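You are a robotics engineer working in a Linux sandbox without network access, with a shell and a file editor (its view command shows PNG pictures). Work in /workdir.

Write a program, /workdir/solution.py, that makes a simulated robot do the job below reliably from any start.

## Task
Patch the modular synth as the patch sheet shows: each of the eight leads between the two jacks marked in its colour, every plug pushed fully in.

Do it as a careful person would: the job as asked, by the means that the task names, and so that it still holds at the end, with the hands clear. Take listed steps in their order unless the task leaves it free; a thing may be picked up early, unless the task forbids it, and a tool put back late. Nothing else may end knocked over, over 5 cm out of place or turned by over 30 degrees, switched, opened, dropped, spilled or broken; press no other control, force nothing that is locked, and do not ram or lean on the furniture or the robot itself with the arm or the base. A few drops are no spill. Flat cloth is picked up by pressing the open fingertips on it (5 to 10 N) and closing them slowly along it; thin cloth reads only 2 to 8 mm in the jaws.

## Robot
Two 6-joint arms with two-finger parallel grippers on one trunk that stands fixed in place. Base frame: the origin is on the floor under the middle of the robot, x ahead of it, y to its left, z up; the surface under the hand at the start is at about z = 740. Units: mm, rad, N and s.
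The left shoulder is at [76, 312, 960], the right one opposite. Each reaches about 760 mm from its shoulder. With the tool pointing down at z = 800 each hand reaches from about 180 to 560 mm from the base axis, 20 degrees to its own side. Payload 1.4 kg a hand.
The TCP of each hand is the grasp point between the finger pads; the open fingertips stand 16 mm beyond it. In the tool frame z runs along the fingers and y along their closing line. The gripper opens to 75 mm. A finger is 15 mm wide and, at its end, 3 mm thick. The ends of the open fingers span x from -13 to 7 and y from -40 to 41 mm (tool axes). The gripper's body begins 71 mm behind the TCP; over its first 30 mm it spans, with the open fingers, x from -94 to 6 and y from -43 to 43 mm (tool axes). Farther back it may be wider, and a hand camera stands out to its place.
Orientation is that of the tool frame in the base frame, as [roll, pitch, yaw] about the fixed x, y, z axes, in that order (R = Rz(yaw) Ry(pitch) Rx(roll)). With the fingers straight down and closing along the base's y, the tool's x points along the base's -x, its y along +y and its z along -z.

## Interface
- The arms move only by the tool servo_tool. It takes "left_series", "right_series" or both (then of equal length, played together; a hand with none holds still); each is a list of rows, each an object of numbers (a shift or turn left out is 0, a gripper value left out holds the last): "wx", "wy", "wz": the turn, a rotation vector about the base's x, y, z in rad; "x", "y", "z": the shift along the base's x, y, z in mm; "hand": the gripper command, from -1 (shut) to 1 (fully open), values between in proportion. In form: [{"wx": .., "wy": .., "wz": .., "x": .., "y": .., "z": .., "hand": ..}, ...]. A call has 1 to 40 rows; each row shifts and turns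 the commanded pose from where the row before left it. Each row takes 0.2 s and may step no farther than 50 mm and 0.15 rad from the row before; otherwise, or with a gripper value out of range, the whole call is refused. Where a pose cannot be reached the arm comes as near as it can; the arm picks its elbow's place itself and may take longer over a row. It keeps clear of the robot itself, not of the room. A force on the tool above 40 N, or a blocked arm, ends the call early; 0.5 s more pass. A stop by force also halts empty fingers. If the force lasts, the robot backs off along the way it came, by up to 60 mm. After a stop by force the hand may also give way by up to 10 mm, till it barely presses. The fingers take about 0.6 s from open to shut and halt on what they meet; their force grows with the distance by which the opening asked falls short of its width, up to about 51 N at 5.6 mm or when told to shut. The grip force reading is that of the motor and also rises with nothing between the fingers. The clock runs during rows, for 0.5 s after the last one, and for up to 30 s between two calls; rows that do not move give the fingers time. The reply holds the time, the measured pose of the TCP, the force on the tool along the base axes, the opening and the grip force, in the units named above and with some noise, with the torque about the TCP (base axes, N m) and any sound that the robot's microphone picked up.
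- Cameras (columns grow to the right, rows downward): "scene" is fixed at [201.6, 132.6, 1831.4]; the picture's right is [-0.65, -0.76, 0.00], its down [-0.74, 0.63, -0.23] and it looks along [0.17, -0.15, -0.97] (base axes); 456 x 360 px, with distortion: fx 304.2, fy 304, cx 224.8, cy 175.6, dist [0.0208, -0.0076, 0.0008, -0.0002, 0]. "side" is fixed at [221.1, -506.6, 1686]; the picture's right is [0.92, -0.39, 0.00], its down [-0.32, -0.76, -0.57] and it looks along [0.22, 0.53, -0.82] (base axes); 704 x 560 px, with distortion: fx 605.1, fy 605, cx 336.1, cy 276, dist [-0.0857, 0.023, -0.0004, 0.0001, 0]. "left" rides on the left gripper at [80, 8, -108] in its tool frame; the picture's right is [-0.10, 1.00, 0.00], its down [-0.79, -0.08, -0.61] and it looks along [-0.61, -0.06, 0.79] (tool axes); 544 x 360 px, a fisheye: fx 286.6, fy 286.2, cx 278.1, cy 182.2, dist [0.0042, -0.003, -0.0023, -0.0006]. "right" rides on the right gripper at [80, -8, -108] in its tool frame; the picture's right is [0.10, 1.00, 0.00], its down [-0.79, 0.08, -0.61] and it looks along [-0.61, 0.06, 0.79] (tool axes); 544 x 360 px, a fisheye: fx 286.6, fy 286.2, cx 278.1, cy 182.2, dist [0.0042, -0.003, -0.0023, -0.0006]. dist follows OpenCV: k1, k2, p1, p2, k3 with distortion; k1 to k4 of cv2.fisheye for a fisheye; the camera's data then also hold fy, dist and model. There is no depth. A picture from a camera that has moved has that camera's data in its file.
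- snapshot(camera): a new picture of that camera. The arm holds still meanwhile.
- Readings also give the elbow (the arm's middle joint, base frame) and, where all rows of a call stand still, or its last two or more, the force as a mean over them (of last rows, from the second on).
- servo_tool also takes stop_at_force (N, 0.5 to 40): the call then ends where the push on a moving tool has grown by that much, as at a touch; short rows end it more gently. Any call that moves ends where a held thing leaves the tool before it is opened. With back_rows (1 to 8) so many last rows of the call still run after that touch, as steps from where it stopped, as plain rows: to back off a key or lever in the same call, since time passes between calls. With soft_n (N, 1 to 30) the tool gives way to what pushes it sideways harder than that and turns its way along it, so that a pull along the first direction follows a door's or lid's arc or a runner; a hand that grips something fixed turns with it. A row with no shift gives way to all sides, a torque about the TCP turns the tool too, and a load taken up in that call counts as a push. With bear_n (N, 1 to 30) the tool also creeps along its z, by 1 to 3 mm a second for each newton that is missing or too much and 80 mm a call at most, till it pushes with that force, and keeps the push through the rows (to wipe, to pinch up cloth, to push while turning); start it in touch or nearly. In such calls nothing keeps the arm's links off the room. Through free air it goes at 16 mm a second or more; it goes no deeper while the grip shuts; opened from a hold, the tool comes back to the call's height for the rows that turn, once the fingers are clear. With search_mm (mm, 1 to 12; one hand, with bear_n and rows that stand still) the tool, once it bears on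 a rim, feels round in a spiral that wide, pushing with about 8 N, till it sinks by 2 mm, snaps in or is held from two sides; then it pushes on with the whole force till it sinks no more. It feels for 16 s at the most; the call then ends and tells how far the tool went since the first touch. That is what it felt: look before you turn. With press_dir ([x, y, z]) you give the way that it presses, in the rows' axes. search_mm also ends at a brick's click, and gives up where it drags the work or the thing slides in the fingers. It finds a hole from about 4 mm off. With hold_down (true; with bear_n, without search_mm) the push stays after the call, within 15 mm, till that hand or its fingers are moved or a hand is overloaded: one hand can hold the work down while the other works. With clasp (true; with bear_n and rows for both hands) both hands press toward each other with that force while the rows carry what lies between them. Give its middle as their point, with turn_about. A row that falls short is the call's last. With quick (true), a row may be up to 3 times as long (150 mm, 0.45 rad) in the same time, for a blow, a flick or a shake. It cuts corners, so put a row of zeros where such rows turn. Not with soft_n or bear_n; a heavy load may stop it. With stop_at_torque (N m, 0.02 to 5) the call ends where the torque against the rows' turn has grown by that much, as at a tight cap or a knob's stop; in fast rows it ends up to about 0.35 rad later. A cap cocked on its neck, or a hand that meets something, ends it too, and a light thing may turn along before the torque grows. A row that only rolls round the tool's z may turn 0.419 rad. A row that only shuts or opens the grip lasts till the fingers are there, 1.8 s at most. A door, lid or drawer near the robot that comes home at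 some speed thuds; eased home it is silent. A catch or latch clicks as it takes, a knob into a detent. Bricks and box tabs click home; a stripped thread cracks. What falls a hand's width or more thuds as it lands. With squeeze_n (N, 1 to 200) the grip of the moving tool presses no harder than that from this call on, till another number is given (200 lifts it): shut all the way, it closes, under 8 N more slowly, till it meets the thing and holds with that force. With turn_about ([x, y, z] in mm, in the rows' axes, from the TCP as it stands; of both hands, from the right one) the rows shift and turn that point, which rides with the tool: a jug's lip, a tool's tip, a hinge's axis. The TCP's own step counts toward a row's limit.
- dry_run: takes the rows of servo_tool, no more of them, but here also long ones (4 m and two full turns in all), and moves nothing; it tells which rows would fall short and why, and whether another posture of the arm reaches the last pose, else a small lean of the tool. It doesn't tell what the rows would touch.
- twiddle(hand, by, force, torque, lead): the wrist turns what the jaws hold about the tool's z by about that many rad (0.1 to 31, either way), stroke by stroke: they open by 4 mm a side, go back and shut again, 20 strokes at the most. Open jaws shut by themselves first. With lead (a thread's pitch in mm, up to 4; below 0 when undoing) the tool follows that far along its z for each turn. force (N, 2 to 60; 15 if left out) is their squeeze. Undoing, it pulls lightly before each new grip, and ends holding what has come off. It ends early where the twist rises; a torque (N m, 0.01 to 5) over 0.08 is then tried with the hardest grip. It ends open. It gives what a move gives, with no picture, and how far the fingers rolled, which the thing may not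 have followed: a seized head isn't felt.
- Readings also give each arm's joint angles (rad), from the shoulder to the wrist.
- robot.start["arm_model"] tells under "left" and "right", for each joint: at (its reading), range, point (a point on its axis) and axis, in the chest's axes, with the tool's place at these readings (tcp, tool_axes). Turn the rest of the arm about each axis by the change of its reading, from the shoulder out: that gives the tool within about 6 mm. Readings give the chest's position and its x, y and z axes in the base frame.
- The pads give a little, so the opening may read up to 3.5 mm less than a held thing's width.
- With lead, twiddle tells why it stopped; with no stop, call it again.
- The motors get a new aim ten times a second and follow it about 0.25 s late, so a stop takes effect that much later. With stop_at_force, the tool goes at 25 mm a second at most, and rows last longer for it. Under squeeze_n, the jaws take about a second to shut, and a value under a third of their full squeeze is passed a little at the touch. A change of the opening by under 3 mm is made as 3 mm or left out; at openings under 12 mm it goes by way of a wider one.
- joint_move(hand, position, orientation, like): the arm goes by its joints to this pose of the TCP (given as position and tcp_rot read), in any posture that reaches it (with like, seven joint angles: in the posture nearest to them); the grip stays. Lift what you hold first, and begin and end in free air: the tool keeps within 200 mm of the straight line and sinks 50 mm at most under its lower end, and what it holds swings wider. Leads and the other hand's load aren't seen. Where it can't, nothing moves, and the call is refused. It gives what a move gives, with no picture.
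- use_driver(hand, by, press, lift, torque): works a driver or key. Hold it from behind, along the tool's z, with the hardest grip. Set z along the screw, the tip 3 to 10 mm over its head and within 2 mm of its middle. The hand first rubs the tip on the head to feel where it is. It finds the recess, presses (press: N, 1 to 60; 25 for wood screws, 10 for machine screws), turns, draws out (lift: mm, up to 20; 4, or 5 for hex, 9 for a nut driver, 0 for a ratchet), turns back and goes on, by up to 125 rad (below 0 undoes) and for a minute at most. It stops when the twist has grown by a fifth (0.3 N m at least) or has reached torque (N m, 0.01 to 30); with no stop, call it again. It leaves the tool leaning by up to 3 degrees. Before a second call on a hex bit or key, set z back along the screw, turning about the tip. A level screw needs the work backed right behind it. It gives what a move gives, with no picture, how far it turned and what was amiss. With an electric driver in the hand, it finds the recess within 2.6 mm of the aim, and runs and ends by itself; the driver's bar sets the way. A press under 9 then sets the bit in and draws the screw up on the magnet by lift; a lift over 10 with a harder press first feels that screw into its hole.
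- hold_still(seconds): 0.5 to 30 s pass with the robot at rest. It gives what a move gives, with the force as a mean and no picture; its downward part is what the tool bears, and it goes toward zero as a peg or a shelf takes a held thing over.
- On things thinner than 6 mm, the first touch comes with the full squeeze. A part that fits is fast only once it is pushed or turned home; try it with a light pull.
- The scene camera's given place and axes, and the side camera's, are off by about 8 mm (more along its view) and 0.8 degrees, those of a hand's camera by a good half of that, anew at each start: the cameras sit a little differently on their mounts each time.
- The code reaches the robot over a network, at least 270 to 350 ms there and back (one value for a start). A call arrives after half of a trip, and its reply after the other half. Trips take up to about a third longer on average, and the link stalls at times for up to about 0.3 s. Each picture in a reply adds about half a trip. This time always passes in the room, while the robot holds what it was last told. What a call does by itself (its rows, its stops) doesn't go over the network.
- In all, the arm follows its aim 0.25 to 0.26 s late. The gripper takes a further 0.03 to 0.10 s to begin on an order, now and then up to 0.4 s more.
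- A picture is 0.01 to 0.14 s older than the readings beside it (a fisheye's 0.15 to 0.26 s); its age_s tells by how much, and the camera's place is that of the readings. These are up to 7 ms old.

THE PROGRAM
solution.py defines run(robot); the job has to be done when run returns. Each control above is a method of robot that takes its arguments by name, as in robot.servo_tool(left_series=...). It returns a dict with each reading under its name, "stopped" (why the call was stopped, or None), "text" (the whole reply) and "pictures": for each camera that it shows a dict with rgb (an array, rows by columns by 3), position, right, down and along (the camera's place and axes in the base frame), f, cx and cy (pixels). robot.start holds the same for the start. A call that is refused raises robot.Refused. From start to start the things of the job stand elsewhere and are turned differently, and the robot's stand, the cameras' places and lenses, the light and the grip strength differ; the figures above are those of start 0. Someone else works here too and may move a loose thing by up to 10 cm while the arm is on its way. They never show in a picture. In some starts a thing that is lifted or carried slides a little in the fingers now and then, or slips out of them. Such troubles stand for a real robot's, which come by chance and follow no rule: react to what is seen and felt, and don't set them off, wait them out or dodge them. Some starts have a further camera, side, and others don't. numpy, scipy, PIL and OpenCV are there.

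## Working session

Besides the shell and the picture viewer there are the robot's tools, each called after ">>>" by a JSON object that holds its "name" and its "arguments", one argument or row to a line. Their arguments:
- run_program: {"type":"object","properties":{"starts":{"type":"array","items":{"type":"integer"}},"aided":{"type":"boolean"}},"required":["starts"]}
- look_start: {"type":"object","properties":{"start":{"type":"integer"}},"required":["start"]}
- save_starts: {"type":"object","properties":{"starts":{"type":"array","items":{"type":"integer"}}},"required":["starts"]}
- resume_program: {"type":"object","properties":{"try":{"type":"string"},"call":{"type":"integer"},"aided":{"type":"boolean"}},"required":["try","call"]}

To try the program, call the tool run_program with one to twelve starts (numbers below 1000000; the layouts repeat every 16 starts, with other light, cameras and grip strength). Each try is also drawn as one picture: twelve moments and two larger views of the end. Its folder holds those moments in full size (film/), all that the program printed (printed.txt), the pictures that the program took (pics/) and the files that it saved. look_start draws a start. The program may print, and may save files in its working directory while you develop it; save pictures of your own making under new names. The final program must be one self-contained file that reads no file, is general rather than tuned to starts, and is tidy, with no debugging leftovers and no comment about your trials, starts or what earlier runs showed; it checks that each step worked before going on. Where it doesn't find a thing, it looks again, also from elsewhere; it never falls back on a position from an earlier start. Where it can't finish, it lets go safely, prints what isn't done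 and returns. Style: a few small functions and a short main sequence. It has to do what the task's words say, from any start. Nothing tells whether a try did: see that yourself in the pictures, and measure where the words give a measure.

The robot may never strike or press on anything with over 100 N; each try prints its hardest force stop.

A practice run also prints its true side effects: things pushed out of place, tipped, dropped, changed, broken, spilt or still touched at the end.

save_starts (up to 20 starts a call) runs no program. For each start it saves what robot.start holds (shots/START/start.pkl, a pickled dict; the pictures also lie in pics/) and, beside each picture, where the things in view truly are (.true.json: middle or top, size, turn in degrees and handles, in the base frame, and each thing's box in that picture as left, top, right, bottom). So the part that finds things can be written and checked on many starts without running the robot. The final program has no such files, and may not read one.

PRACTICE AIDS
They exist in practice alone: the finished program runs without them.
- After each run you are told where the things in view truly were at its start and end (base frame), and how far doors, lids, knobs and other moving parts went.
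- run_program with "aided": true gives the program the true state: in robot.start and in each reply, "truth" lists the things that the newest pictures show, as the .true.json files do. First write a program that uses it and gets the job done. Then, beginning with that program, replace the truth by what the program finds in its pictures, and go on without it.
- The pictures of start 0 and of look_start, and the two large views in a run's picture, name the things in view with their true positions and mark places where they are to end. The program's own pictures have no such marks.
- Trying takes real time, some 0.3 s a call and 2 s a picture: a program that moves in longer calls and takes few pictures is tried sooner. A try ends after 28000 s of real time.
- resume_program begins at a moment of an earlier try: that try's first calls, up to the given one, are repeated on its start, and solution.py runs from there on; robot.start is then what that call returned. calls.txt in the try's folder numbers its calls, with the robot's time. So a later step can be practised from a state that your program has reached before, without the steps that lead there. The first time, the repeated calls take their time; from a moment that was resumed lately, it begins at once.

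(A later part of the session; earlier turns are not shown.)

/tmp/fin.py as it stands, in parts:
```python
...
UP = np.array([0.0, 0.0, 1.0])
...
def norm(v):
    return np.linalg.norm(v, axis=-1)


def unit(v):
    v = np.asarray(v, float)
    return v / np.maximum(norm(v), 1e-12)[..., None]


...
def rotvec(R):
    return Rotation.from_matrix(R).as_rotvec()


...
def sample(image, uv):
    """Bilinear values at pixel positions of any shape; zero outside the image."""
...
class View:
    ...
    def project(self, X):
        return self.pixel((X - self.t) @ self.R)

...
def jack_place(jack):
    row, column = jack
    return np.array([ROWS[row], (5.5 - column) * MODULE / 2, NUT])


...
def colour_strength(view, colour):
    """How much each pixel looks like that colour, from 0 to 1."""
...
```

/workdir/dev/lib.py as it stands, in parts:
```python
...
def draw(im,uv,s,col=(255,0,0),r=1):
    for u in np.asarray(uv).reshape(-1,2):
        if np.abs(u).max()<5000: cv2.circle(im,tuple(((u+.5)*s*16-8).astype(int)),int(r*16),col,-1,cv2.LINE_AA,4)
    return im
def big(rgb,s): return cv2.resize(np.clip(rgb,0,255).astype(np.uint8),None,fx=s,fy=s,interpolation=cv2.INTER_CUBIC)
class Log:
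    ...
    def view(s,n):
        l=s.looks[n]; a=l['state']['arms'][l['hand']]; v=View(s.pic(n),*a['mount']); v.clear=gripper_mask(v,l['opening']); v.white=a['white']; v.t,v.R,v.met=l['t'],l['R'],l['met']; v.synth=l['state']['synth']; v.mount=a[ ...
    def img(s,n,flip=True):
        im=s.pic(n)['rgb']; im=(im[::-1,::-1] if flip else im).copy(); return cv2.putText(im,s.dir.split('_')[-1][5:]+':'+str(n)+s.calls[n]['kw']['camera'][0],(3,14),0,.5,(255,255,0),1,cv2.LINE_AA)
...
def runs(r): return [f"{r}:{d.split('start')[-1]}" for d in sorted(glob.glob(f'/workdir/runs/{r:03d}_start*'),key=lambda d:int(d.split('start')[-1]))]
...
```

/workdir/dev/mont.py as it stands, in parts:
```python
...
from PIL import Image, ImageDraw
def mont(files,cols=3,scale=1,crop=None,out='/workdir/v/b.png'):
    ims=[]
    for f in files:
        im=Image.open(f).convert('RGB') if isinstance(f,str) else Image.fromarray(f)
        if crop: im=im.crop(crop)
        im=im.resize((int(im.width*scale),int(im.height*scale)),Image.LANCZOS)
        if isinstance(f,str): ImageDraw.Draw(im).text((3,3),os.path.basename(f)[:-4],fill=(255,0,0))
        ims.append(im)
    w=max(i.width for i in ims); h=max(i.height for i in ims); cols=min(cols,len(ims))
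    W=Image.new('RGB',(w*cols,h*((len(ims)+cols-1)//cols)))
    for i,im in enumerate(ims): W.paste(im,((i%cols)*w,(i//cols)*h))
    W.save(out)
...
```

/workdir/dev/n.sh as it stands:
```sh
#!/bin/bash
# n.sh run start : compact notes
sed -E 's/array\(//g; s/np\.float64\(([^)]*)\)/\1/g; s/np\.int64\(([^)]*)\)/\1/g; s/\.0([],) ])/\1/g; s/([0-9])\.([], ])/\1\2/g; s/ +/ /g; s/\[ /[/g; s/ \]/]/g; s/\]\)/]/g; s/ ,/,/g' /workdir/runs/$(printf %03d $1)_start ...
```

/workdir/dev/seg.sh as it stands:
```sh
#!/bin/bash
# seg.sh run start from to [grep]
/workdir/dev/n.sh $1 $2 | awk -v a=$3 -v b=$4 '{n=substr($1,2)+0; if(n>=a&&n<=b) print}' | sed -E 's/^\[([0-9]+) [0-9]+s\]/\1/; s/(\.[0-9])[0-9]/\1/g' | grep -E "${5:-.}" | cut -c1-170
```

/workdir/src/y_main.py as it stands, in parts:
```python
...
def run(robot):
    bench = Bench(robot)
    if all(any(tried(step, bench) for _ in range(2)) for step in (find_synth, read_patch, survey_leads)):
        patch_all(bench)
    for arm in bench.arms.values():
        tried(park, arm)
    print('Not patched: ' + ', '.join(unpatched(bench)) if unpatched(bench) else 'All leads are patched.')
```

View /workdir/runs/027_start25/film.png

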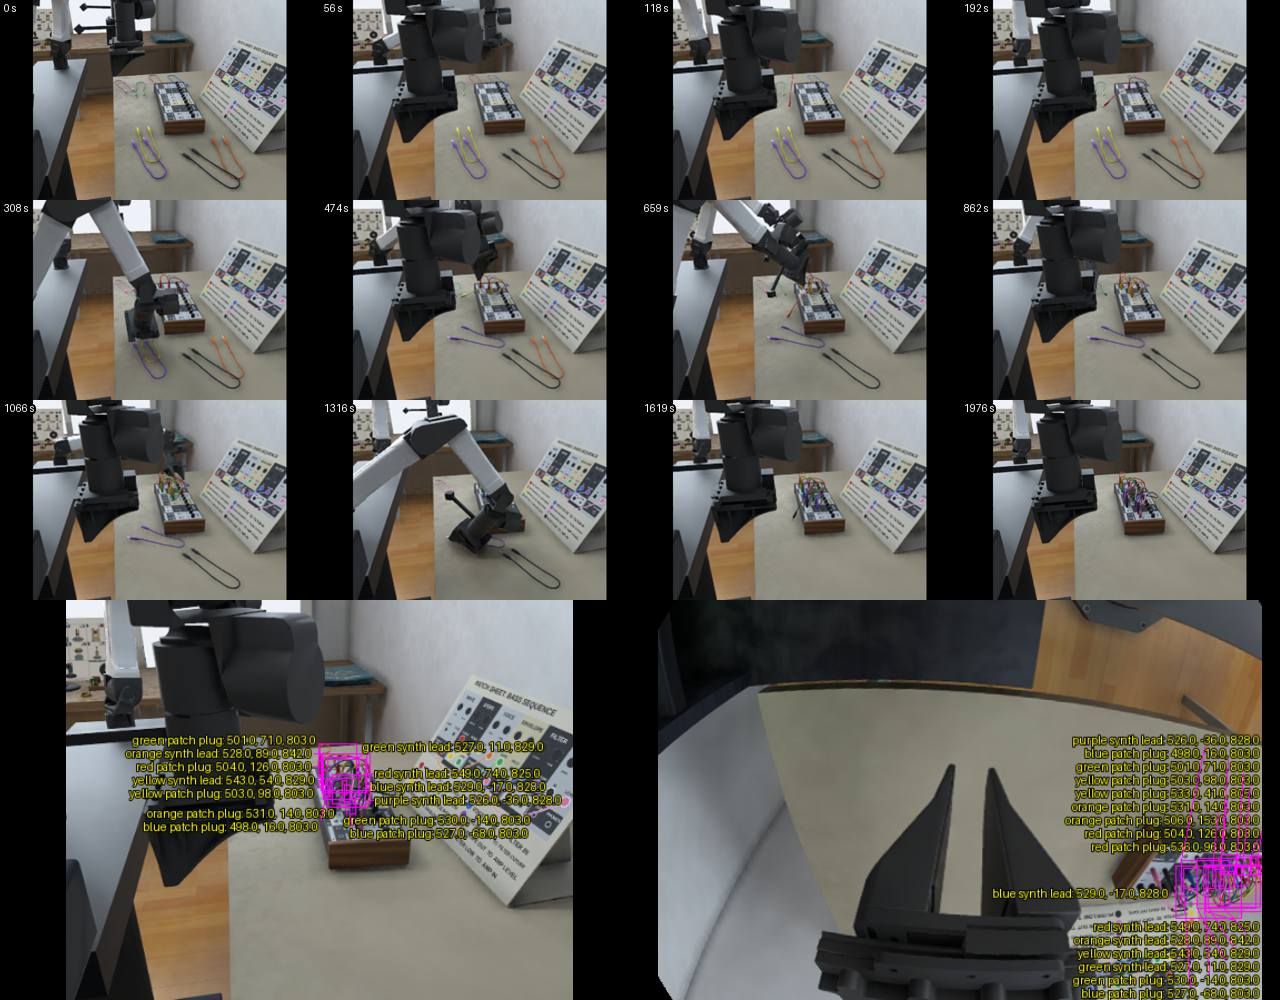

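```bash
cd /workdir/dev; cat mont.py; cat > t82.py <<'E'
from lib import *
r,c,row,col=sys.argv[1],sys.argv[2],int(sys.argv[3]),int(sys.argv[4]); a,b=int(sys.argv[5]),int(sys.argv[6]); most=float(sys.argv[7]) if len(sys.argv)>7 else 190
L=Log(r); ims=[]
for n in sorted(L.looks):
    l=L.looks[n]
    if not(a<=n<=b) or l['met']<100: continue
    sy=l['state']['synth']; hole=sy[0]+sy[1]@jack_place((row,col)); d=norm(l['t']-hole)
    if d>most: continue
    v=L.view(n)
    if sample(v.clear,v.project(hole))<.99: continue
    to=unit((v.t-hole)*[1,1,0]); side=np.cross(UP,to)
    hs,ws=np.arange(24,-8,-.2),np.arange(-9,9,.2)
    X=hole+4.5*to+hs[:,None,None]*UP+ws[None,:,None]*side
    im=np.clip(sample(v.rgb,v.project(X)),0,255).astype(np.uint8)
    st=sample(colour_strength(v,c),v.project(hole+4.5*to+np.outer(np.arange(-3,8,.25),UP)))
    h=np.arange(-3,8,.25)[np.argmax(st>.5)] if st.max()>.5 else np.nan
    for z in (0,2): im[int((24-z)/.2),:12]=(255,0,0)
    cv2.putText(im,f'{n} {h:.1f}',(1,10),0,.38,(0,255,255),1); ims.append((n,h,im))
print([(n,h) for n,h,_ in ims][:200])
ims=[i[2] for i in ims]; ims=[ims[i] for i in np.unique(np.linspace(0,len(ims)-1,42).astype(int))]
ims+= [ims[0]*0]*(-len(ims)%14)
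cv2.imwrite('/workdir/v/b.png',np.vstack([np.hstack(ims[i:i+14]) for i in range(0,len(ims),14)])[...,::-1])
E
python t82.py 27:25 yellow 1 4 215 700 230 | sed 's/np.float64//g' | cut -c1-1500
```

```text
import sys,glob,os
from PIL import Image, ImageDraw
def mont(files,cols=3,scale=1,crop=None,out='/workdir/v/b.png'):
    ims=[]
    for f in files:
        im=Image.open(f).convert('RGB') if isinstance(f,str) else Image.fromarray(f)
        if crop: im=im.crop(crop)
        im=im.resize((int(im.width*scale),int(im.height*scale)),Image.LANCZOS)
        if isinstance(f,str): ImageDraw.Draw(im).text((3,3),os.path.basename(f)[:-4],fill=(255,0,0))
        ims.append(im)
    w=max(i.width for i in ims); h=max(i.height for i in ims); cols=min(cols,len(ims))
    W=Image.new('RGB',(w*cols,h*((len(ims)+cols-1)//cols)))
    for i,im in enumerate(ims): W.paste(im,((i%cols)*w,(i//cols)*h))
    W.save(out)
def rundir(r):
    r=str(r).split(':'); return sorted(glob.glob(f'/workdir/runs/{int(r[0]):03d}_start'+(r[1] if len(r)>1 else '*')))[-1]
import pickle
def snaps(r):
    L=pickle.load(open(rundir(r)+'/log.pkl','rb'))
    out={}
    for n,name,kw,rep in L:
        if name=='snap': out[n]=dict(rep['pictures'][kw['c']],cam=kw['c'],tag=kw['tag'],state=kw['state'],truth=rep.get('truth'))
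    return out
if __name__=='__main__':
    import cv2
    S=snaps(sys.argv[1]); ns=[int(n) for n in sys.argv[2].split(',')] if sys.argv[2]!='all' else list(S)
    crop=tuple(map(int,sys.argv[5].split(','))) if len(sys.argv)>5 else None
    fs=[cv2.putText(S[n]['rgb'].copy(),str(n),((crop[0] if crop else 0)+3,(crop[1] if crop else 0)+12),0,.4,(255,0,0)) for n in ns]
    mont(fs,int(sys.argv[3]) if len(sys.argv)>3 else 3,float(sys.argv[4]) if len(sys.argv)>4 else 1,crop)
[(215, (0.0)), (217, (0.0)), (220, (-0.5)), (222, (-0.25)), (224, (-0.75)), (226, (-0.75)), (294, (1.5)), (297, (1.5)), (300, (1.75)), (304, (2.0)), (306, (2.0)), (308, (1.75)), (310, (1.5)), (313, (1.75)), (315, (2.0)), (317, (2.5)), (319, (2.25)), (333, (2.0)), (337, (1.75)), (341, (1.75)), (356, (1.75)), (360, (1.75)), (390, (1.75)), (393, (1.5)), (396, (2.0)), (400, (1.75)), (402, (1.75)), (404, (2.0)), (406, (1.75)), (409, (2.0)), (411, (2.0)), (413, (2.25)), (420, (0.75)), (422, (0.75)), (425, (1.5)), (427, (0.75)), (429, (1.75)), (458, (2.25)), (461, (1.75)), (464, (2.0)), (467, (2.25)), (483, (2.25)), (492, (7.25)), (497, (1.75)), (501, (1.75)), (529, (1.25)), (532, (1.5)), (535, (1.5)), (539, (1.5)), (541, (1.75)), (544, (1.5)), (546, (1.5)), (548, (1.75)), (550, (1.5)), (557, (1.0)), (559, (0.75)), (562, (1.0)), (564, (1.5)), (566, (0.5)), (568, (0.75)), (598, (1.25)), (601, (1.75)), (604, (1.0)), (608, (1.75)), (610, (1.5)), (612, (2.25)), (614, (1.75)), (617, (1.5)), (619, (2.0)), (621, (2.0)), (623, (1.75)), (630, (1.75)), (632, (2.0)), (669, (1.75)), (672, (1.75)), (676, (1.75)), (678, (1.75)), (680, (1.75)), (682, (1.75)), (685, (1.5)), (687, (1.75)), (689, (1.75)), (691, (1.75)), (698, (1.75))]
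```

View /workdir/v/b.png

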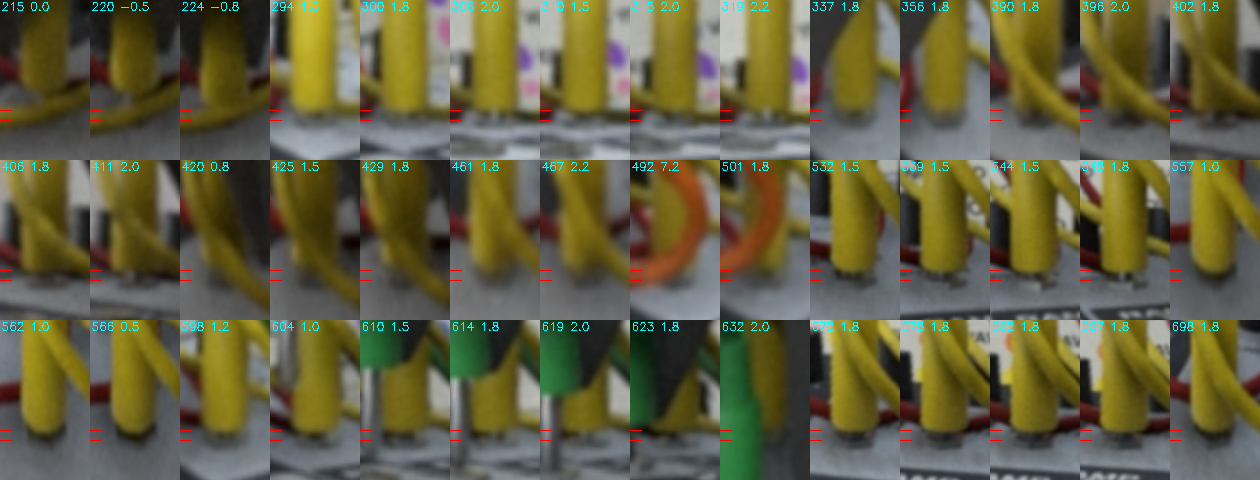

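```bash
cd /workdir/dev; cat > t83.py <<'E'
from lib import *
L=Log(sys.argv[1])
for n in range(int(sys.argv[2]),int(sys.argv[3])):
    c=L.calls[n]; r=c['r']
    if c['name']=='snapshot': print(n,'snap',round(r['time'],1)); continue
    h=list(c['kw'])[0].split('_')[0]; rows=c['kw'][h+'_series']
    print(n,round(r['time'],1),len(rows),np.sum([[x.get(k,0) for k in 'xyz'] for x in rows],0),[x['hand'] for x in rows if 'hand' in x],r[h+'_position'],r[h+'_force'],r[h+'_opening'],r.get('heard'),r['stopped'])
E
python t83.py 27:25 219 234; echo; python t83.py 27:25 92 102
cat > t84.py <<'E'
# foot height of every plug after its DONE
from lib import *
import re,subprocess
for r in [x for a in sys.argv[1].split(',') for x in (runs(int(a)) if ':' not in a else [a])]:
    L=Log(r); txt=subprocess.run(['./n.sh',*r.split(':')],capture_output=True,text=True).stdout
    done={(int(m[3]),int(m[4])):(int(m[1]),m[2]) for m in re.finditer(r'\[(\d+) \d+s\] DONE (\w+) \((\d), (\d+)\)',txt)}
    H={j:[] for j in done}; hs=np.arange(-3,8,.25)
    for n in sorted(L.looks):
        l=L.looks[n]
        if l['met']<110: continue
        sy=l['state']['synth']; v=None; S={}
        for j,(n0,c) in done.items():
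            hole=sy[0]+sy[1]@jack_place(j)
            if n<=n0 or norm(l['t']-hole)>215: continue
            v=v or L.view(n)
            if sample(v.clear,v.project(hole))<.99: continue
            if c not in S: S[c]=colour_strength(v,c)
            st=sample(S[c],v.project(hole+4.5*unit((v.t-hole)*[1,1,0])+np.outer(hs,UP)))
            if st[-6:].min()>.5 and st[0]<.5: H[j].append(hs[len(hs)-np.argmax(st[::-1]<.5)-1])
    print(r,' '.join(f"{done[j][1][:3]}{'FB'[j[0]]}:{np.median(H[j]):.1f}({len(H[j])})" if H[j] else done[j][1][:3]+'-' for j in done),flush=True)
E
python t84.py 27,26
```

```text
219 376.4 3 [-8.44 -5.75 -8.87] [] [529.4, 42.6, 823.0] [-1.9, -1.2, 3.6] 8.6 None None

92 172.6 3 [-9.77  4.76 -6.61] [] [528.7, 88.7, 821.2] [0.9, -1.4, 12.5] 8.6 None None
27:24 redB:-0.5(105) redF:-0.2(93) yelB:-0.2(81) yelF:-0.1(96) oraB:0.0(79) oraF:-0.5(34) greB:0.5(65) greF:0.2(23) bluB:0.0(89) purB:-0.5(105) purF:0.5(96) blaF:-1.5(92) blaB:-1.0(79) pinF:-1.0(28) pinB:-0.5(1) blu-
27:25 redB:0.0(86) redF:-0.5(112) yelB:1.5(107) yelF:-0.2(95) oraB:3.8(55) oraF:-0.8(35) greB:0.5(54) greF:0.2(55) bluB:-0.2(75) bluF:0.2(67) purB:0.0(61) purF:0.0(52) blaF:-1.2(38) blaB:-1.5(22) pinB:-0.5(20) pin-
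27:27 redB:-0.5(90) redF:-0.5(82) yelB:0.0(100) yelF:0.0(91) oraB:-0.2(85) oraF:-0.8(12) greB:0.8(66) greF:0.2(56) bluB:-0.2(77) bluF:0.0(58) purB:0.5(59) purF:0.0(53) blaF:-1.8(38) blaB:-2.0(22) pinB:-0.2(7) pin-
27:29 redB:-0.2(93) redF:-0.2(89) yelB:-0.2(95) yelF:-0.2(98) oraB:-0.2(42) oraF:-0.2(29) greB:0.2(73) greF:0.0(50) bluB:-0.2(86) bluF:-0.2(53) purB:-0.2(66) purF:0.0(59) blaF:-1.8(44) blaB:-1.8(25) pinB:-0.5(3) pin-
26:16 redB:-0.5(87) redF:0.8(99) yelB:-0.2(88) yelF:-0.2(93) oraB:-0.2(67) oraF:-0.8(31) greB:1.0(88) greF:0.2(52) bluB:-0.5(91) bluF:0.2(86) purB:-0.5(68) blaF:-1.4(44) blaB:-1.2(31) pinB:-0.5(24) pinF:-0.5(16) purF:0.1(2)
26:18 redB:-0.5(146) redF:-0.2(108) yelB:-0.2(135) yelF:-0.1(130) oraB:-0.5(111) oraF:-0.5(31) greB:0.8(136) greF:0.5(62) bluB:-0.2(142) bluF:0.0(153) blaF:-1.2(121) pinF:-0.2(64) pinB:0.0(61) purB:-0.5(37) purF:0.8(4)
26:19 redB:-0.2(107) redF:0.0(88) yelB:-0.2(81) yelF:-0.2(108) oraB:0.2(72) oraF:-0.8(26) greB:0.8(77) greF:0.5(55) bluB:-0.2(100) bluF:0.2(84) purB:-0.5(75) purF:0.0(65) blaF:-1.8(52) blaB:-2.0(13) pinB:2.8(15) pinF:-1.0(1)
26:22 redB:-1.5(53) redF:0.0(94) yelB:-0.2(117) yelF:1.0(106) oraB:-0.2(112) oraF:-0.8(25) greB:1.0(104) greF:0.2(43) bluB:-0.1(114) bluF:0.5(99) purB:-0.2(90) purF:0.5(105) blaF:-1.5(100) blaB:-1.0(38) pinF:-1.0(30) pinB:0.0(1)Traceback (most recent call last):
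  File "/workdir/dev/t83.py", line 5, in <module>
    if c['name']=='snapshot': print(n,'snap',round(r['time'],1)); continue
                                                   ~^^^^^^^^
KeyError: 'time'
Traceback (most recent call last):
  File "/workdir/dev/t83.py", line 5, in <module>
    if c['name']=='snapshot': print(n,'snap',round(r['time'],1)); continue
                                                   ~^^^^^^^^
KeyError: 'time'
```

```bash
cd /workdir/dev; sed -i "s/print(n,'snap',round(r\['time'\],1))/print(n,'pic')/" t83.py; python t83.py 27:25 221 234; echo; python t83.py 27:25 92 102; python t82.py 26:19 pink 1 11 1800 1918 260 >/dev/null; cp ../v/b.png ../v/c.png; python t82.py 27:25 orange 1 5 430 1226 215 > /dev/null; python - <<'E'
import cv2,numpy as np
a,b=cv2.imread('/workdir/v/c.png'),cv2.imread('/workdir/v/b.png'); cv2.imwrite('/workdir/v/b.png',np.vstack([a[:320],b[:320]]))
E
```

```text
221 378.5 3 [-11.61  -8.49 -10.01] [] [528.5, 41.1, 820.5] [4.2, 2.7, 9.7] 8.6 None None
222 pic
223 380.7 3 [-1.68 -1.23 -6.19] [] [527.5, 41.6, 816.9] [-2.0, -1.3, 12.7] 8.6 None None
224 pic
225 382.9 3 [-12.3   -8.87 -11.01] [] [526.1, 38.7, 812.7] [-0.8, -0.3, 20.4] 8.6 None None
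226 pic
227 385.1 3 [-10.44  -6.94  -7.8 ] [] [523.9, 39.8, 811.0] [2.4, 0.8, 25.2] 8.6 snap None
228 386.9 5 [38.17 28.18 30.88] [] [528.3, 43.2, 818.0] [-1.6, -1.9, 7.2] 8.6 None None
229 388.3 2 [4.4 3.4 7. ] [] [528.8, 43.5, 819.7] [3.2, 1.2, 6.0] 8.6 None None
230 389.4 1 [0.5 0.3 1.7] [] [528.7, 43.4, 819.8] [1.2, 1.1, 4.5] 8.6 None None
231 391.1 1 [0 0 0] [-0.5733333333333333] [528.8, 43.1, 819.6] [0.0, -1.1, -1.1] 15.6 None None
232 392.8 4 [-20.83 -11.45  38.4 ] [] [507.4, 33.3, 854.9] [4.3, 3.0, -0.5] 15.6 None None
233 398.8 25 [-252.87 -500.09  120.43] [] [252.9, -469.4, 976.1] [2.2, -0.5, 0.7] 15.6 None None

92 172.6 3 [-9.77  4.76 -6.61] [] [528.7, 88.7, 821.2] [0.9, -1.4, 12.5] 8.6 None None
93 pic
94 174.8 3 [-4.84  0.59 -5.23] [] [528.4, 88.4, 818.8] [1.1, -0.1, 14.3] 8.6 None None
95 pic
96 176.9 3 [-4.51  2.56 -6.32] [] [528.3, 90.2, 814.6] [0.5, 0.4, 18.3] 8.6 snap None
97 178.8 5 [ 33.42 -12.89  19.89] [] [532.2, 88.9, 819.5] [2.7, -0.8, 7.2] 8.6 None None
98 180.1 2 [ 3.9 -1.3  4.9] [] [532.7, 89.3, 819.9] [-4.1, 1.3, -0.2] 8.6 None None
99 181.2 1 [0.5 0.4 0.4] [] [532.9, 89.6, 820.1] [-3.7, 2.1, 0.5] 8.6 None None
100 182.4 1 [0 0 0] [-0.5733333333333333] [531.6, 90.3, 819.3] [-0.5, 0.3, 0.0] 15.6 None None
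101 184.1 4 [-14.69   7.61  42.42] [] [516.5, 96.9, 858.8] [3.6, -2.0, 0.4] 15.6 None None
```

View /workdir/v/b.png

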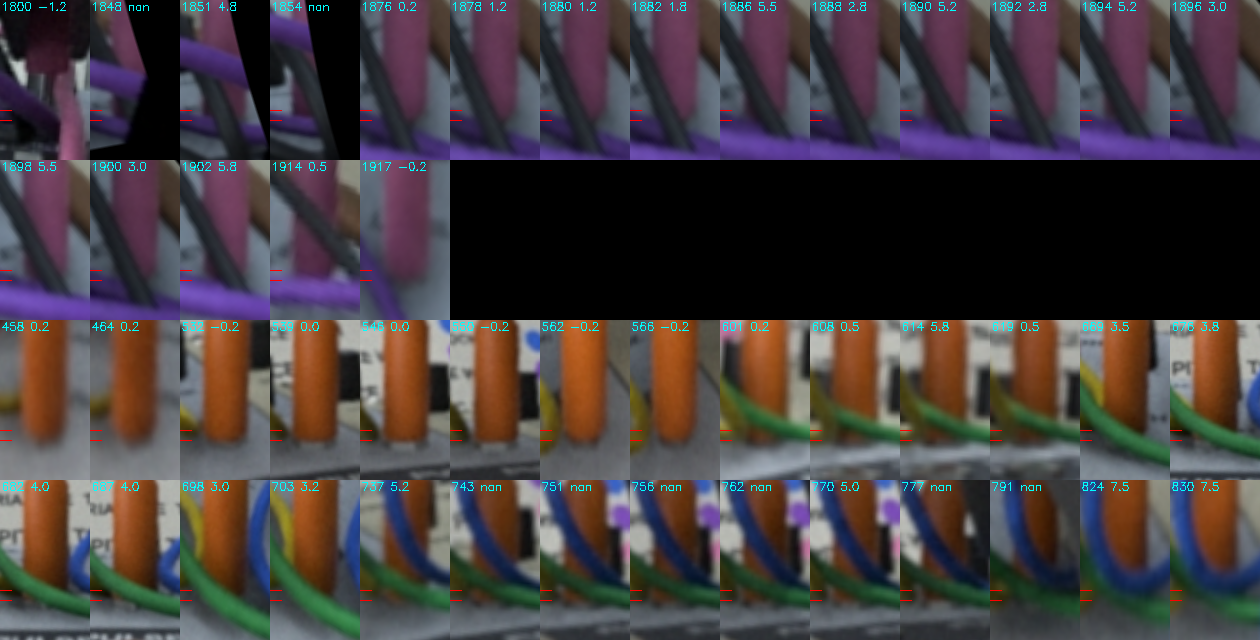

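```bash
cd /workdir/dev; python t82.py 27:25 yellow 1 4 226 297 400 | sed 's/np.float64//g'; python - <<'E'
import cv2
a=cv2.imread('/workdir/v/b.png'); cv2.imwrite('/workdir/v/b.png',a[:160])
E
dev=1; ./seg.sh 27 24 723 735; ./seg.sh 27 24 1173 1345 "found|take|open|plan|side|push|upright|SETB|regrip|heard|foot" | sed -E 's/cmd \[[^]]*\]//; s/ \[\]$//' | cut -c1-110; ./seg.sh 27 24 1437 1482
```

```text
[(226, (-0.75)), (235, (0.75)), (238, (-0.75)), (255, (1.5)), (275, (1.0)), (292, (-2.5)), (294, (1.5)), (295, (-2.5)), (297, (1.5))]
723 DONE blue (1, 8) True
723 calibrate [0.3 -0.4 0] -0.0 [-2.9 0.5 -0.3 3.4 -0.4 -3.3 2.8 -0.2 -0.7 -3 0.3 -0.1] [27, 20]
725 met 164 []
728 met 143 [0.8]
728 found blue [([464, -143, 744], -102, 0, 0.8)] []
728 SETBACK next_step ['blue'] no plug can be reached
728 calibrate [-0.1 0.5 0] 0.0 [-2.9 0.4 -0.2 3.3 -0.4 -3.3 2.8 -0.2 -0.8 -2.9 0.3 -0.1] [28, 21]
730 met 166 []
732 met 161 [0.9]
732 found blue [([463, -142, 744], -101, 0, 0.9)] []
732 SETBACK next_step ['blue'] no plug can be reached
734 check synth 213 [-0.1 -1.6 1.4]
734 calibrate [0.1 0.1 0] 0.0 [-3 0.4 -0.2 3.3 -0.4 -3.3 2.8 -0.1 -0.8 -2.9 0.3 -0.1] [28, 23]
1173 found pink [([420, -108, 751], -137, 23, 0.9)]
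1173 take pink right (1, 11) [-53 -82]
1185 opening 8.3 tip [20.2 0 25.6] slant 50.8 cost 6.1 way [0.1 0.3 -0.9] short -3.3 37 twist 32.9
1187 plan (1, 11) right az 14.4 lean 50.8 cost 0.3
1200 side 2.1 0.3 1 -2.3 15 0.7
1200 plan (1, 11) right az 14.4 lean 57.8 cost 4.1
1211 push True [-0.9 -1.5 -0.1]  felt [3.5 0.8 1.5]
1213 push True [-1.1 -1.6 -0.1]  felt [4.1 1.8 5.1]
1215 push True [-0.3 -1.4 -0.6]  felt [3.2 0.2 12.4]
1230 push True [1.2 -0.8 -1.7]  felt [1.8 0.4 3]
1232 push True [0.9 -1.1 -3.3]  felt [-7.1 -2.4 14.9]
1236 upright 20.0
1239 regrip [-2.0 -0.9 6.7]
1241 regrip [0.1 0.0 0.8]
1244 push True [0.8 -0.2 -2.9]  felt [-1.3 0.5 7.8]
1246 push True [0.6 -0.3 -3.5]  felt [0.2 0.1 13.7]
1248 push True [0.6 -0.3 -4]  felt [-2.3 -0.7 16.4]
1250 push True [0.6 -0.3 -4.0]  felt [0.9 -0.3 21.6]
1252 push True [0.7 -0.3 -4.0]  felt [-1.2 -1.2 23.7]
1254 push True [0.6 -0.3 -4.0]  felt [2 0.4 26.6]
1260 regrip [-1.9 -2.2 -7.9]
1262 regrip [-4.4 -1.8 -2.1]
1264 regrip [-3.4 -1.3 -0.0]
1266 regrip [-1.4 0.3 0.7]
1269 push True [-1.1 -0.5 -3.3]  felt [-1.1 -0.5 2.8]
1271 push True [-1.3 -0.8 -3.5]  felt [-1.5 -0.1 7.9]
1273 push True [-1.3 -0.7 -4.5]  felt [1.6 0.3 13.2]
1275 push True [-1.5 -0.8 -4.8]  felt [-1.8 -0.8 17.7]
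1277 push True [-1.4 -0.8 -5.0]  felt [-1.3 -1.3 21.7]
1279 push True [-1.5 -0.9 -4.8]  felt [-0.8 -0.1 24.2]
1281 push True [-1.5 -0.8 -5]  felt [-1 -0.3 27.3]
1283 push True [-1.6 -0.9 -4.8]  felt [0.4 0.3 31.9]
1289 regrip [-1.9 -0.8 -5.6]
1291 regrip [-2.2 -1.0 -4.5]
1293 regrip [-2.6 -0.4 -0.8]
1295 regrip [-1.8 -0.4 0.8]
1299 push True [-1.2 -0.6 -5.2]  felt [-0.8 -1.4 0.3]
1301 push True [-1.3 -0.8 -5.1]  felt [1.4 0.5 5.9]
1303 push True [-1.4 -0.6 -5.7]  felt [-0.8 -1 10.9]
1305 push True [-1.5 -0.8 -6.1]  felt [-2.6 0 16.8]
1307 push True [-1.5 -0.7 -6.3]  felt [-0.2 0.5 21.3]
1309 push True [-1.5 -0.8 -6.4]  felt [2.4 -0.3 24.8]
1311 push True [-1.4 -0.7 -6.4]  felt [0.1 0 25.3]
1313 push True [-1.6 -0.8 -6.4]  felt [-0.1 0.1 27]
1315 push True [-1.4 -0.7 -6.6]  felt [3.2 0.8 34.5]
1318 SETBACK next_step ['pink'] the plug did not snap in
1319 SETBACK lay_down ['pink'] there is no place to lay the plug
1328 upright 20.0
1331 regrip [-1.5 -1.2 2.7]
1333 regrip [0.9 -0.8 -0.7]
1334 SETBACK next_step ['pink'] the plug does not stand in its jack
1343 found pink [([424, -158, 748], 144, 12, 0.9)]
1437 DONE pink (1, 11) True
1437 calibrate [-0.0 -0 0] -0 [-2.8 0.6 -0.4 3.4 -0.4 -3.3 2.7 -0.4 -0.4 -3.1 0.3 -0.1] [38, 49]
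1439 met 147 []
1441 met 139 [0.8]
1441 found blue [([454, -149, 744], -108, 0, 0.8)] []
1441 relocate blue right
1445 closer [0.4 -1.8 0.1] 1.5 0.9
1446 STOP stopped in row 3 (right hand): the force on the tool passed its limit at 59 N (the readings are from after the stop); the commanded pose is now the me
1446 SETBACK next_step ['blue'] a move was stopped
1449 calibrate [-0.0 -0.0 0] -0.0 [-2.8 0.6 -0.4 3.4 -0.4 -3.3 2.7 -0.5 -0.4 -3.1 0.3 -0.1] [38, 50]
1451 met 145 []
1453 met 130 [0.9]
1453 found blue [([454, -149, 744], -109, 0, 0.9)] []
1453 relocate blue right
1457 closer [0.6 0.2 1.1] 0.3 0.9
1459 closer [-0.0 -0.3 -0.2] 0.8 0.9
1461 down 5.7 0.4 [-1.1 0.1 1.5] 0.0
1462 down 3.0 0.0 [0.5 0.3 1.1] 0.0
1463 down -0.1 -0.5 [-11.7 -3.7 17.5] -0.0
1464 opening 7.9 tip [20.2 0 1.8] slant 132.2 cost 13.5 way [-0 0 -1] short -0.1 55.5 twist -64.7
1465 lay [410.8 -180.8 744.5] -80.1 -0 6.0
1468 down 11.0 0.4 [-2.9 1 1.6] -0.0
1469 down 6.8 -0.8 [-1.7 1.2 1.6] -0.0
1470 down 4.3 -0.2 [-0.2 1.1 0.8] -0.0
1471 down 2.0 0.2 [1.1 -0.8 4.5] -0.0
1472 down 1.5 0.2 [-1.2 -1.1 7.7] 0.0
1475 calibrate [-0 -0 0] -0 [-2.8 0.6 -0.4 3.4 -0.4 -3.3 2.7 -0.5 -0.4 -3.1 0.3 -0.1] [38, 50]
1477 met 126 []
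1479 met 165 [0.7]
1479 found blue [([422, -169, 744], -123, 0, 0.7)] []
1479 take blue right (0, 5) [-45 -87]
```

View /workdir/v/b.png

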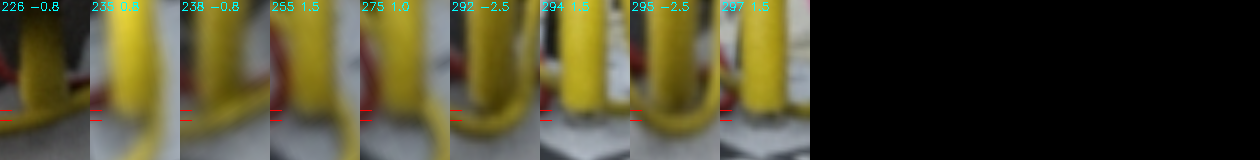

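```bash
cd /workdir/dev; cat > t85.py <<'E'
from lib import *
L=Log(sys.argv[1]); j=(int(sys.argv[2]),int(sys.argv[3])); ims=[]; S=int(sys.argv[5]) if len(sys.argv)>5 else 40
for n in map(int,sys.argv[4].split(',')):
    v=L.view(n); hole=v.synth[0]+v.synth[1]@jack_place(j); uv=v.project(hole); c=v.project(hole+10*UP).round().astype(int)
    im=draw(big(v.rgb,3),uv,3,(0,255,255),2); im=np.pad(im,((600,600),(600,600),(0,0)))[600+3*(c[1]-S):600+3*(c[1]+S),600+3*(c[0]-S):600+3*(c[0]+S)][::-1,::-1].copy()
    ims.append(cv2.putText(im,f'{n} {v.met}',(2,12),0,.45,(255,255,0)))
mont(ims,1260//(6*S))
E
python t85.py 27:24 1 11 1200,1209,1215,1228,1230,1232,1239,1241,1254,1260,1266,1283,1289,1295,1315
```

```text
Traceback (most recent call last):
  File "/workdir/dev/t85.py", line 4, in <module>
    v=L.view(n); hole=v.synth[0]+v.synth[1]@jack_place(j); uv=v.project(hole); c=v.project(hole+10*UP).round().astype(int)
  File "/workdir/dev/lib.py", line 29, in view
    l=s.looks[n]; a=l['state']['arms'][l['hand']]; v=View(s.pic(n),*a['mount']); v.clear=gripper_mask(v,l['opening']); v.white=a['white']; v.t,v.R,v.met=l['t'],l['R'],l['met']; v.synth=l['state']['synth']; v.mount=a['mount']; return v
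      ~~~~~~~^^^
KeyError: 1200
```

View /workdir/v/b.png

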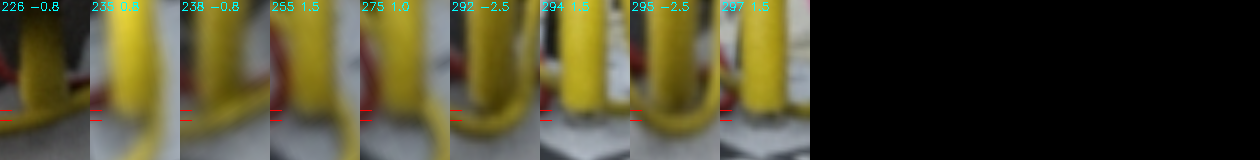

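```bash
cd /workdir/dev; python t85.py 27:24 1 11 1199,1211,1215,1227,1230,1232,1239,1241,1254,1260,1266,1283,1289,1295,1315 || python -c "
from lib import *
print([n for n in Log('27:24').looks if 1195<n<1235])"
```

```text
(no output)
```

View /workdir/v/b.png

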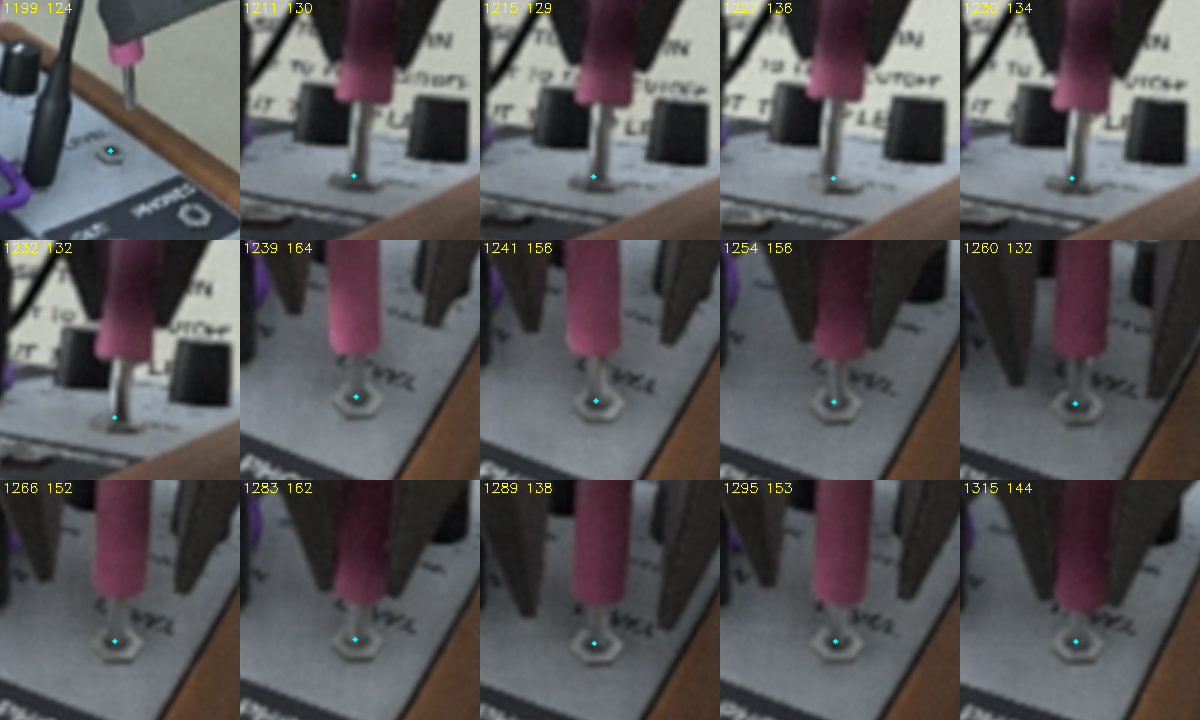

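```bash
cd /workdir/dev; cat t66.py | head -20; python t83.py 27:24 1442 1450; python - <<'E'
from lib import *
L=Log('27:24'); s=L.looks[728]['state']['synth']; print(s[0],np.degrees(rotvec(s[1])), (np.array([464,-143,744])-s[0])@s[1],(np.array([454,-149,744])-s[0])@s[1], jack_place((1,8)), L.looks[728]['state']['edge'])
mont([L.img(n) for n in (728,732,1443,1445)],2)
E
```

```text
from lib import *
import re,subprocess,time

class R_: start=None
def bench_at(L,n):
    st=L.looks[max(m for m in L.looks if m<=n)]['state']; R_.start=L.start; b=Bench(R_)
    b.synth,b.sheet,b.plugged,b.patch,b.seen=st['synth'],st['sheet'],set(st['plugged']),st['patch'],dict(st['seen']); b.seated=set(b.plugged)
    b.edge=st.get('edge'); b.span=st.get('span')
    if b.edge is None:
        ns=[n for n in L.looks if n<60 and L.looks[n]['caller']=='look_at'][:8]; b0=Bench(R_); b0.synth=L.looks[ns[0]]['state']['synth']
        b.edge=np.array([(b0.synth[0][1]+a,front_edge(b0,L.view(n),b0.synth[0][1]+a)) for n,a in zip([ns[5],ns[4],ns[0],ns[1]],(-300,-110,110,300))]).T
        b.span=st['table'][0][1],st['table'][1][1]
    return b
def show(g,p):
    if not g: return '-'
    a=p.axis@g.R; return f'c{g.cost:.1f} sl{np.degrees(np.arctan2(a[0],a[2])):.0f} tw{np.degrees(np.arcsin(a[1])):.0f}'
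if __name__=='__main__':
  for r in ['24:4','24:7','24:10']:
    L=Log(r); txt=subprocess.run(['dev/n.sh',*r.split(':')],capture_output=True,text=True,cwd='/workdir').stdout.splitlines()
    for i,l in enumerate(txt):
1442 2388.7 11 [ 21.34 102.02 -48.47] [-0.84] [435.3, -171.5, 810.4] [0.3, 0.2, 2.2] 6.8 None None
1443 pic
1444 2391.5 5 [  1.89   3.98 -24.08] [np.float64(0.4802051282051283)] [439.0, -170.2, 787.9] [-6.3, -1.5, 9.3] 55.4 None None
1445 pic
1446 2393.8 4 [ -1.89   0.93 -26.22] [np.float64(0.4802051282051283)] [440.2, -170.9, 786.9] [-8.0, 2.0, 10.3] 55.1 None stopped in row 3 (right hand): the force on the tool passed its limit at 59 N (the readings are from after the stop); the commanded pose is now the measured one
1447 2395.1 1 [0 0 0] [-0.19999999999999996] [440.0, -177.3, 786.5] [-5.5, -1.3, 8.0] 30.2 None None
1448 2396.6 3 [-20.29   0.28  22.13] [] [421.6, -170.7, 807.0] [1.5, 0.5, -2.0] 30.2 None None
1449 2398.1 3 [ 0.85 -0.04 57.78] [] [419.9, -171.6, 863.9] [-0.7, 0.1, -1.3] 30.2 None None
[546.83 -23.99 792.5 ] [ 0.    0.   -5.61] [ -70.8  -126.54  -48.5 ] [ -80.16 -133.49  -48.5 ] [-10.5  -68.75   2.  ] [[-325.04 -135.04   84.96  274.96]
 [ 360.    350.    340.    330.  ]]
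```

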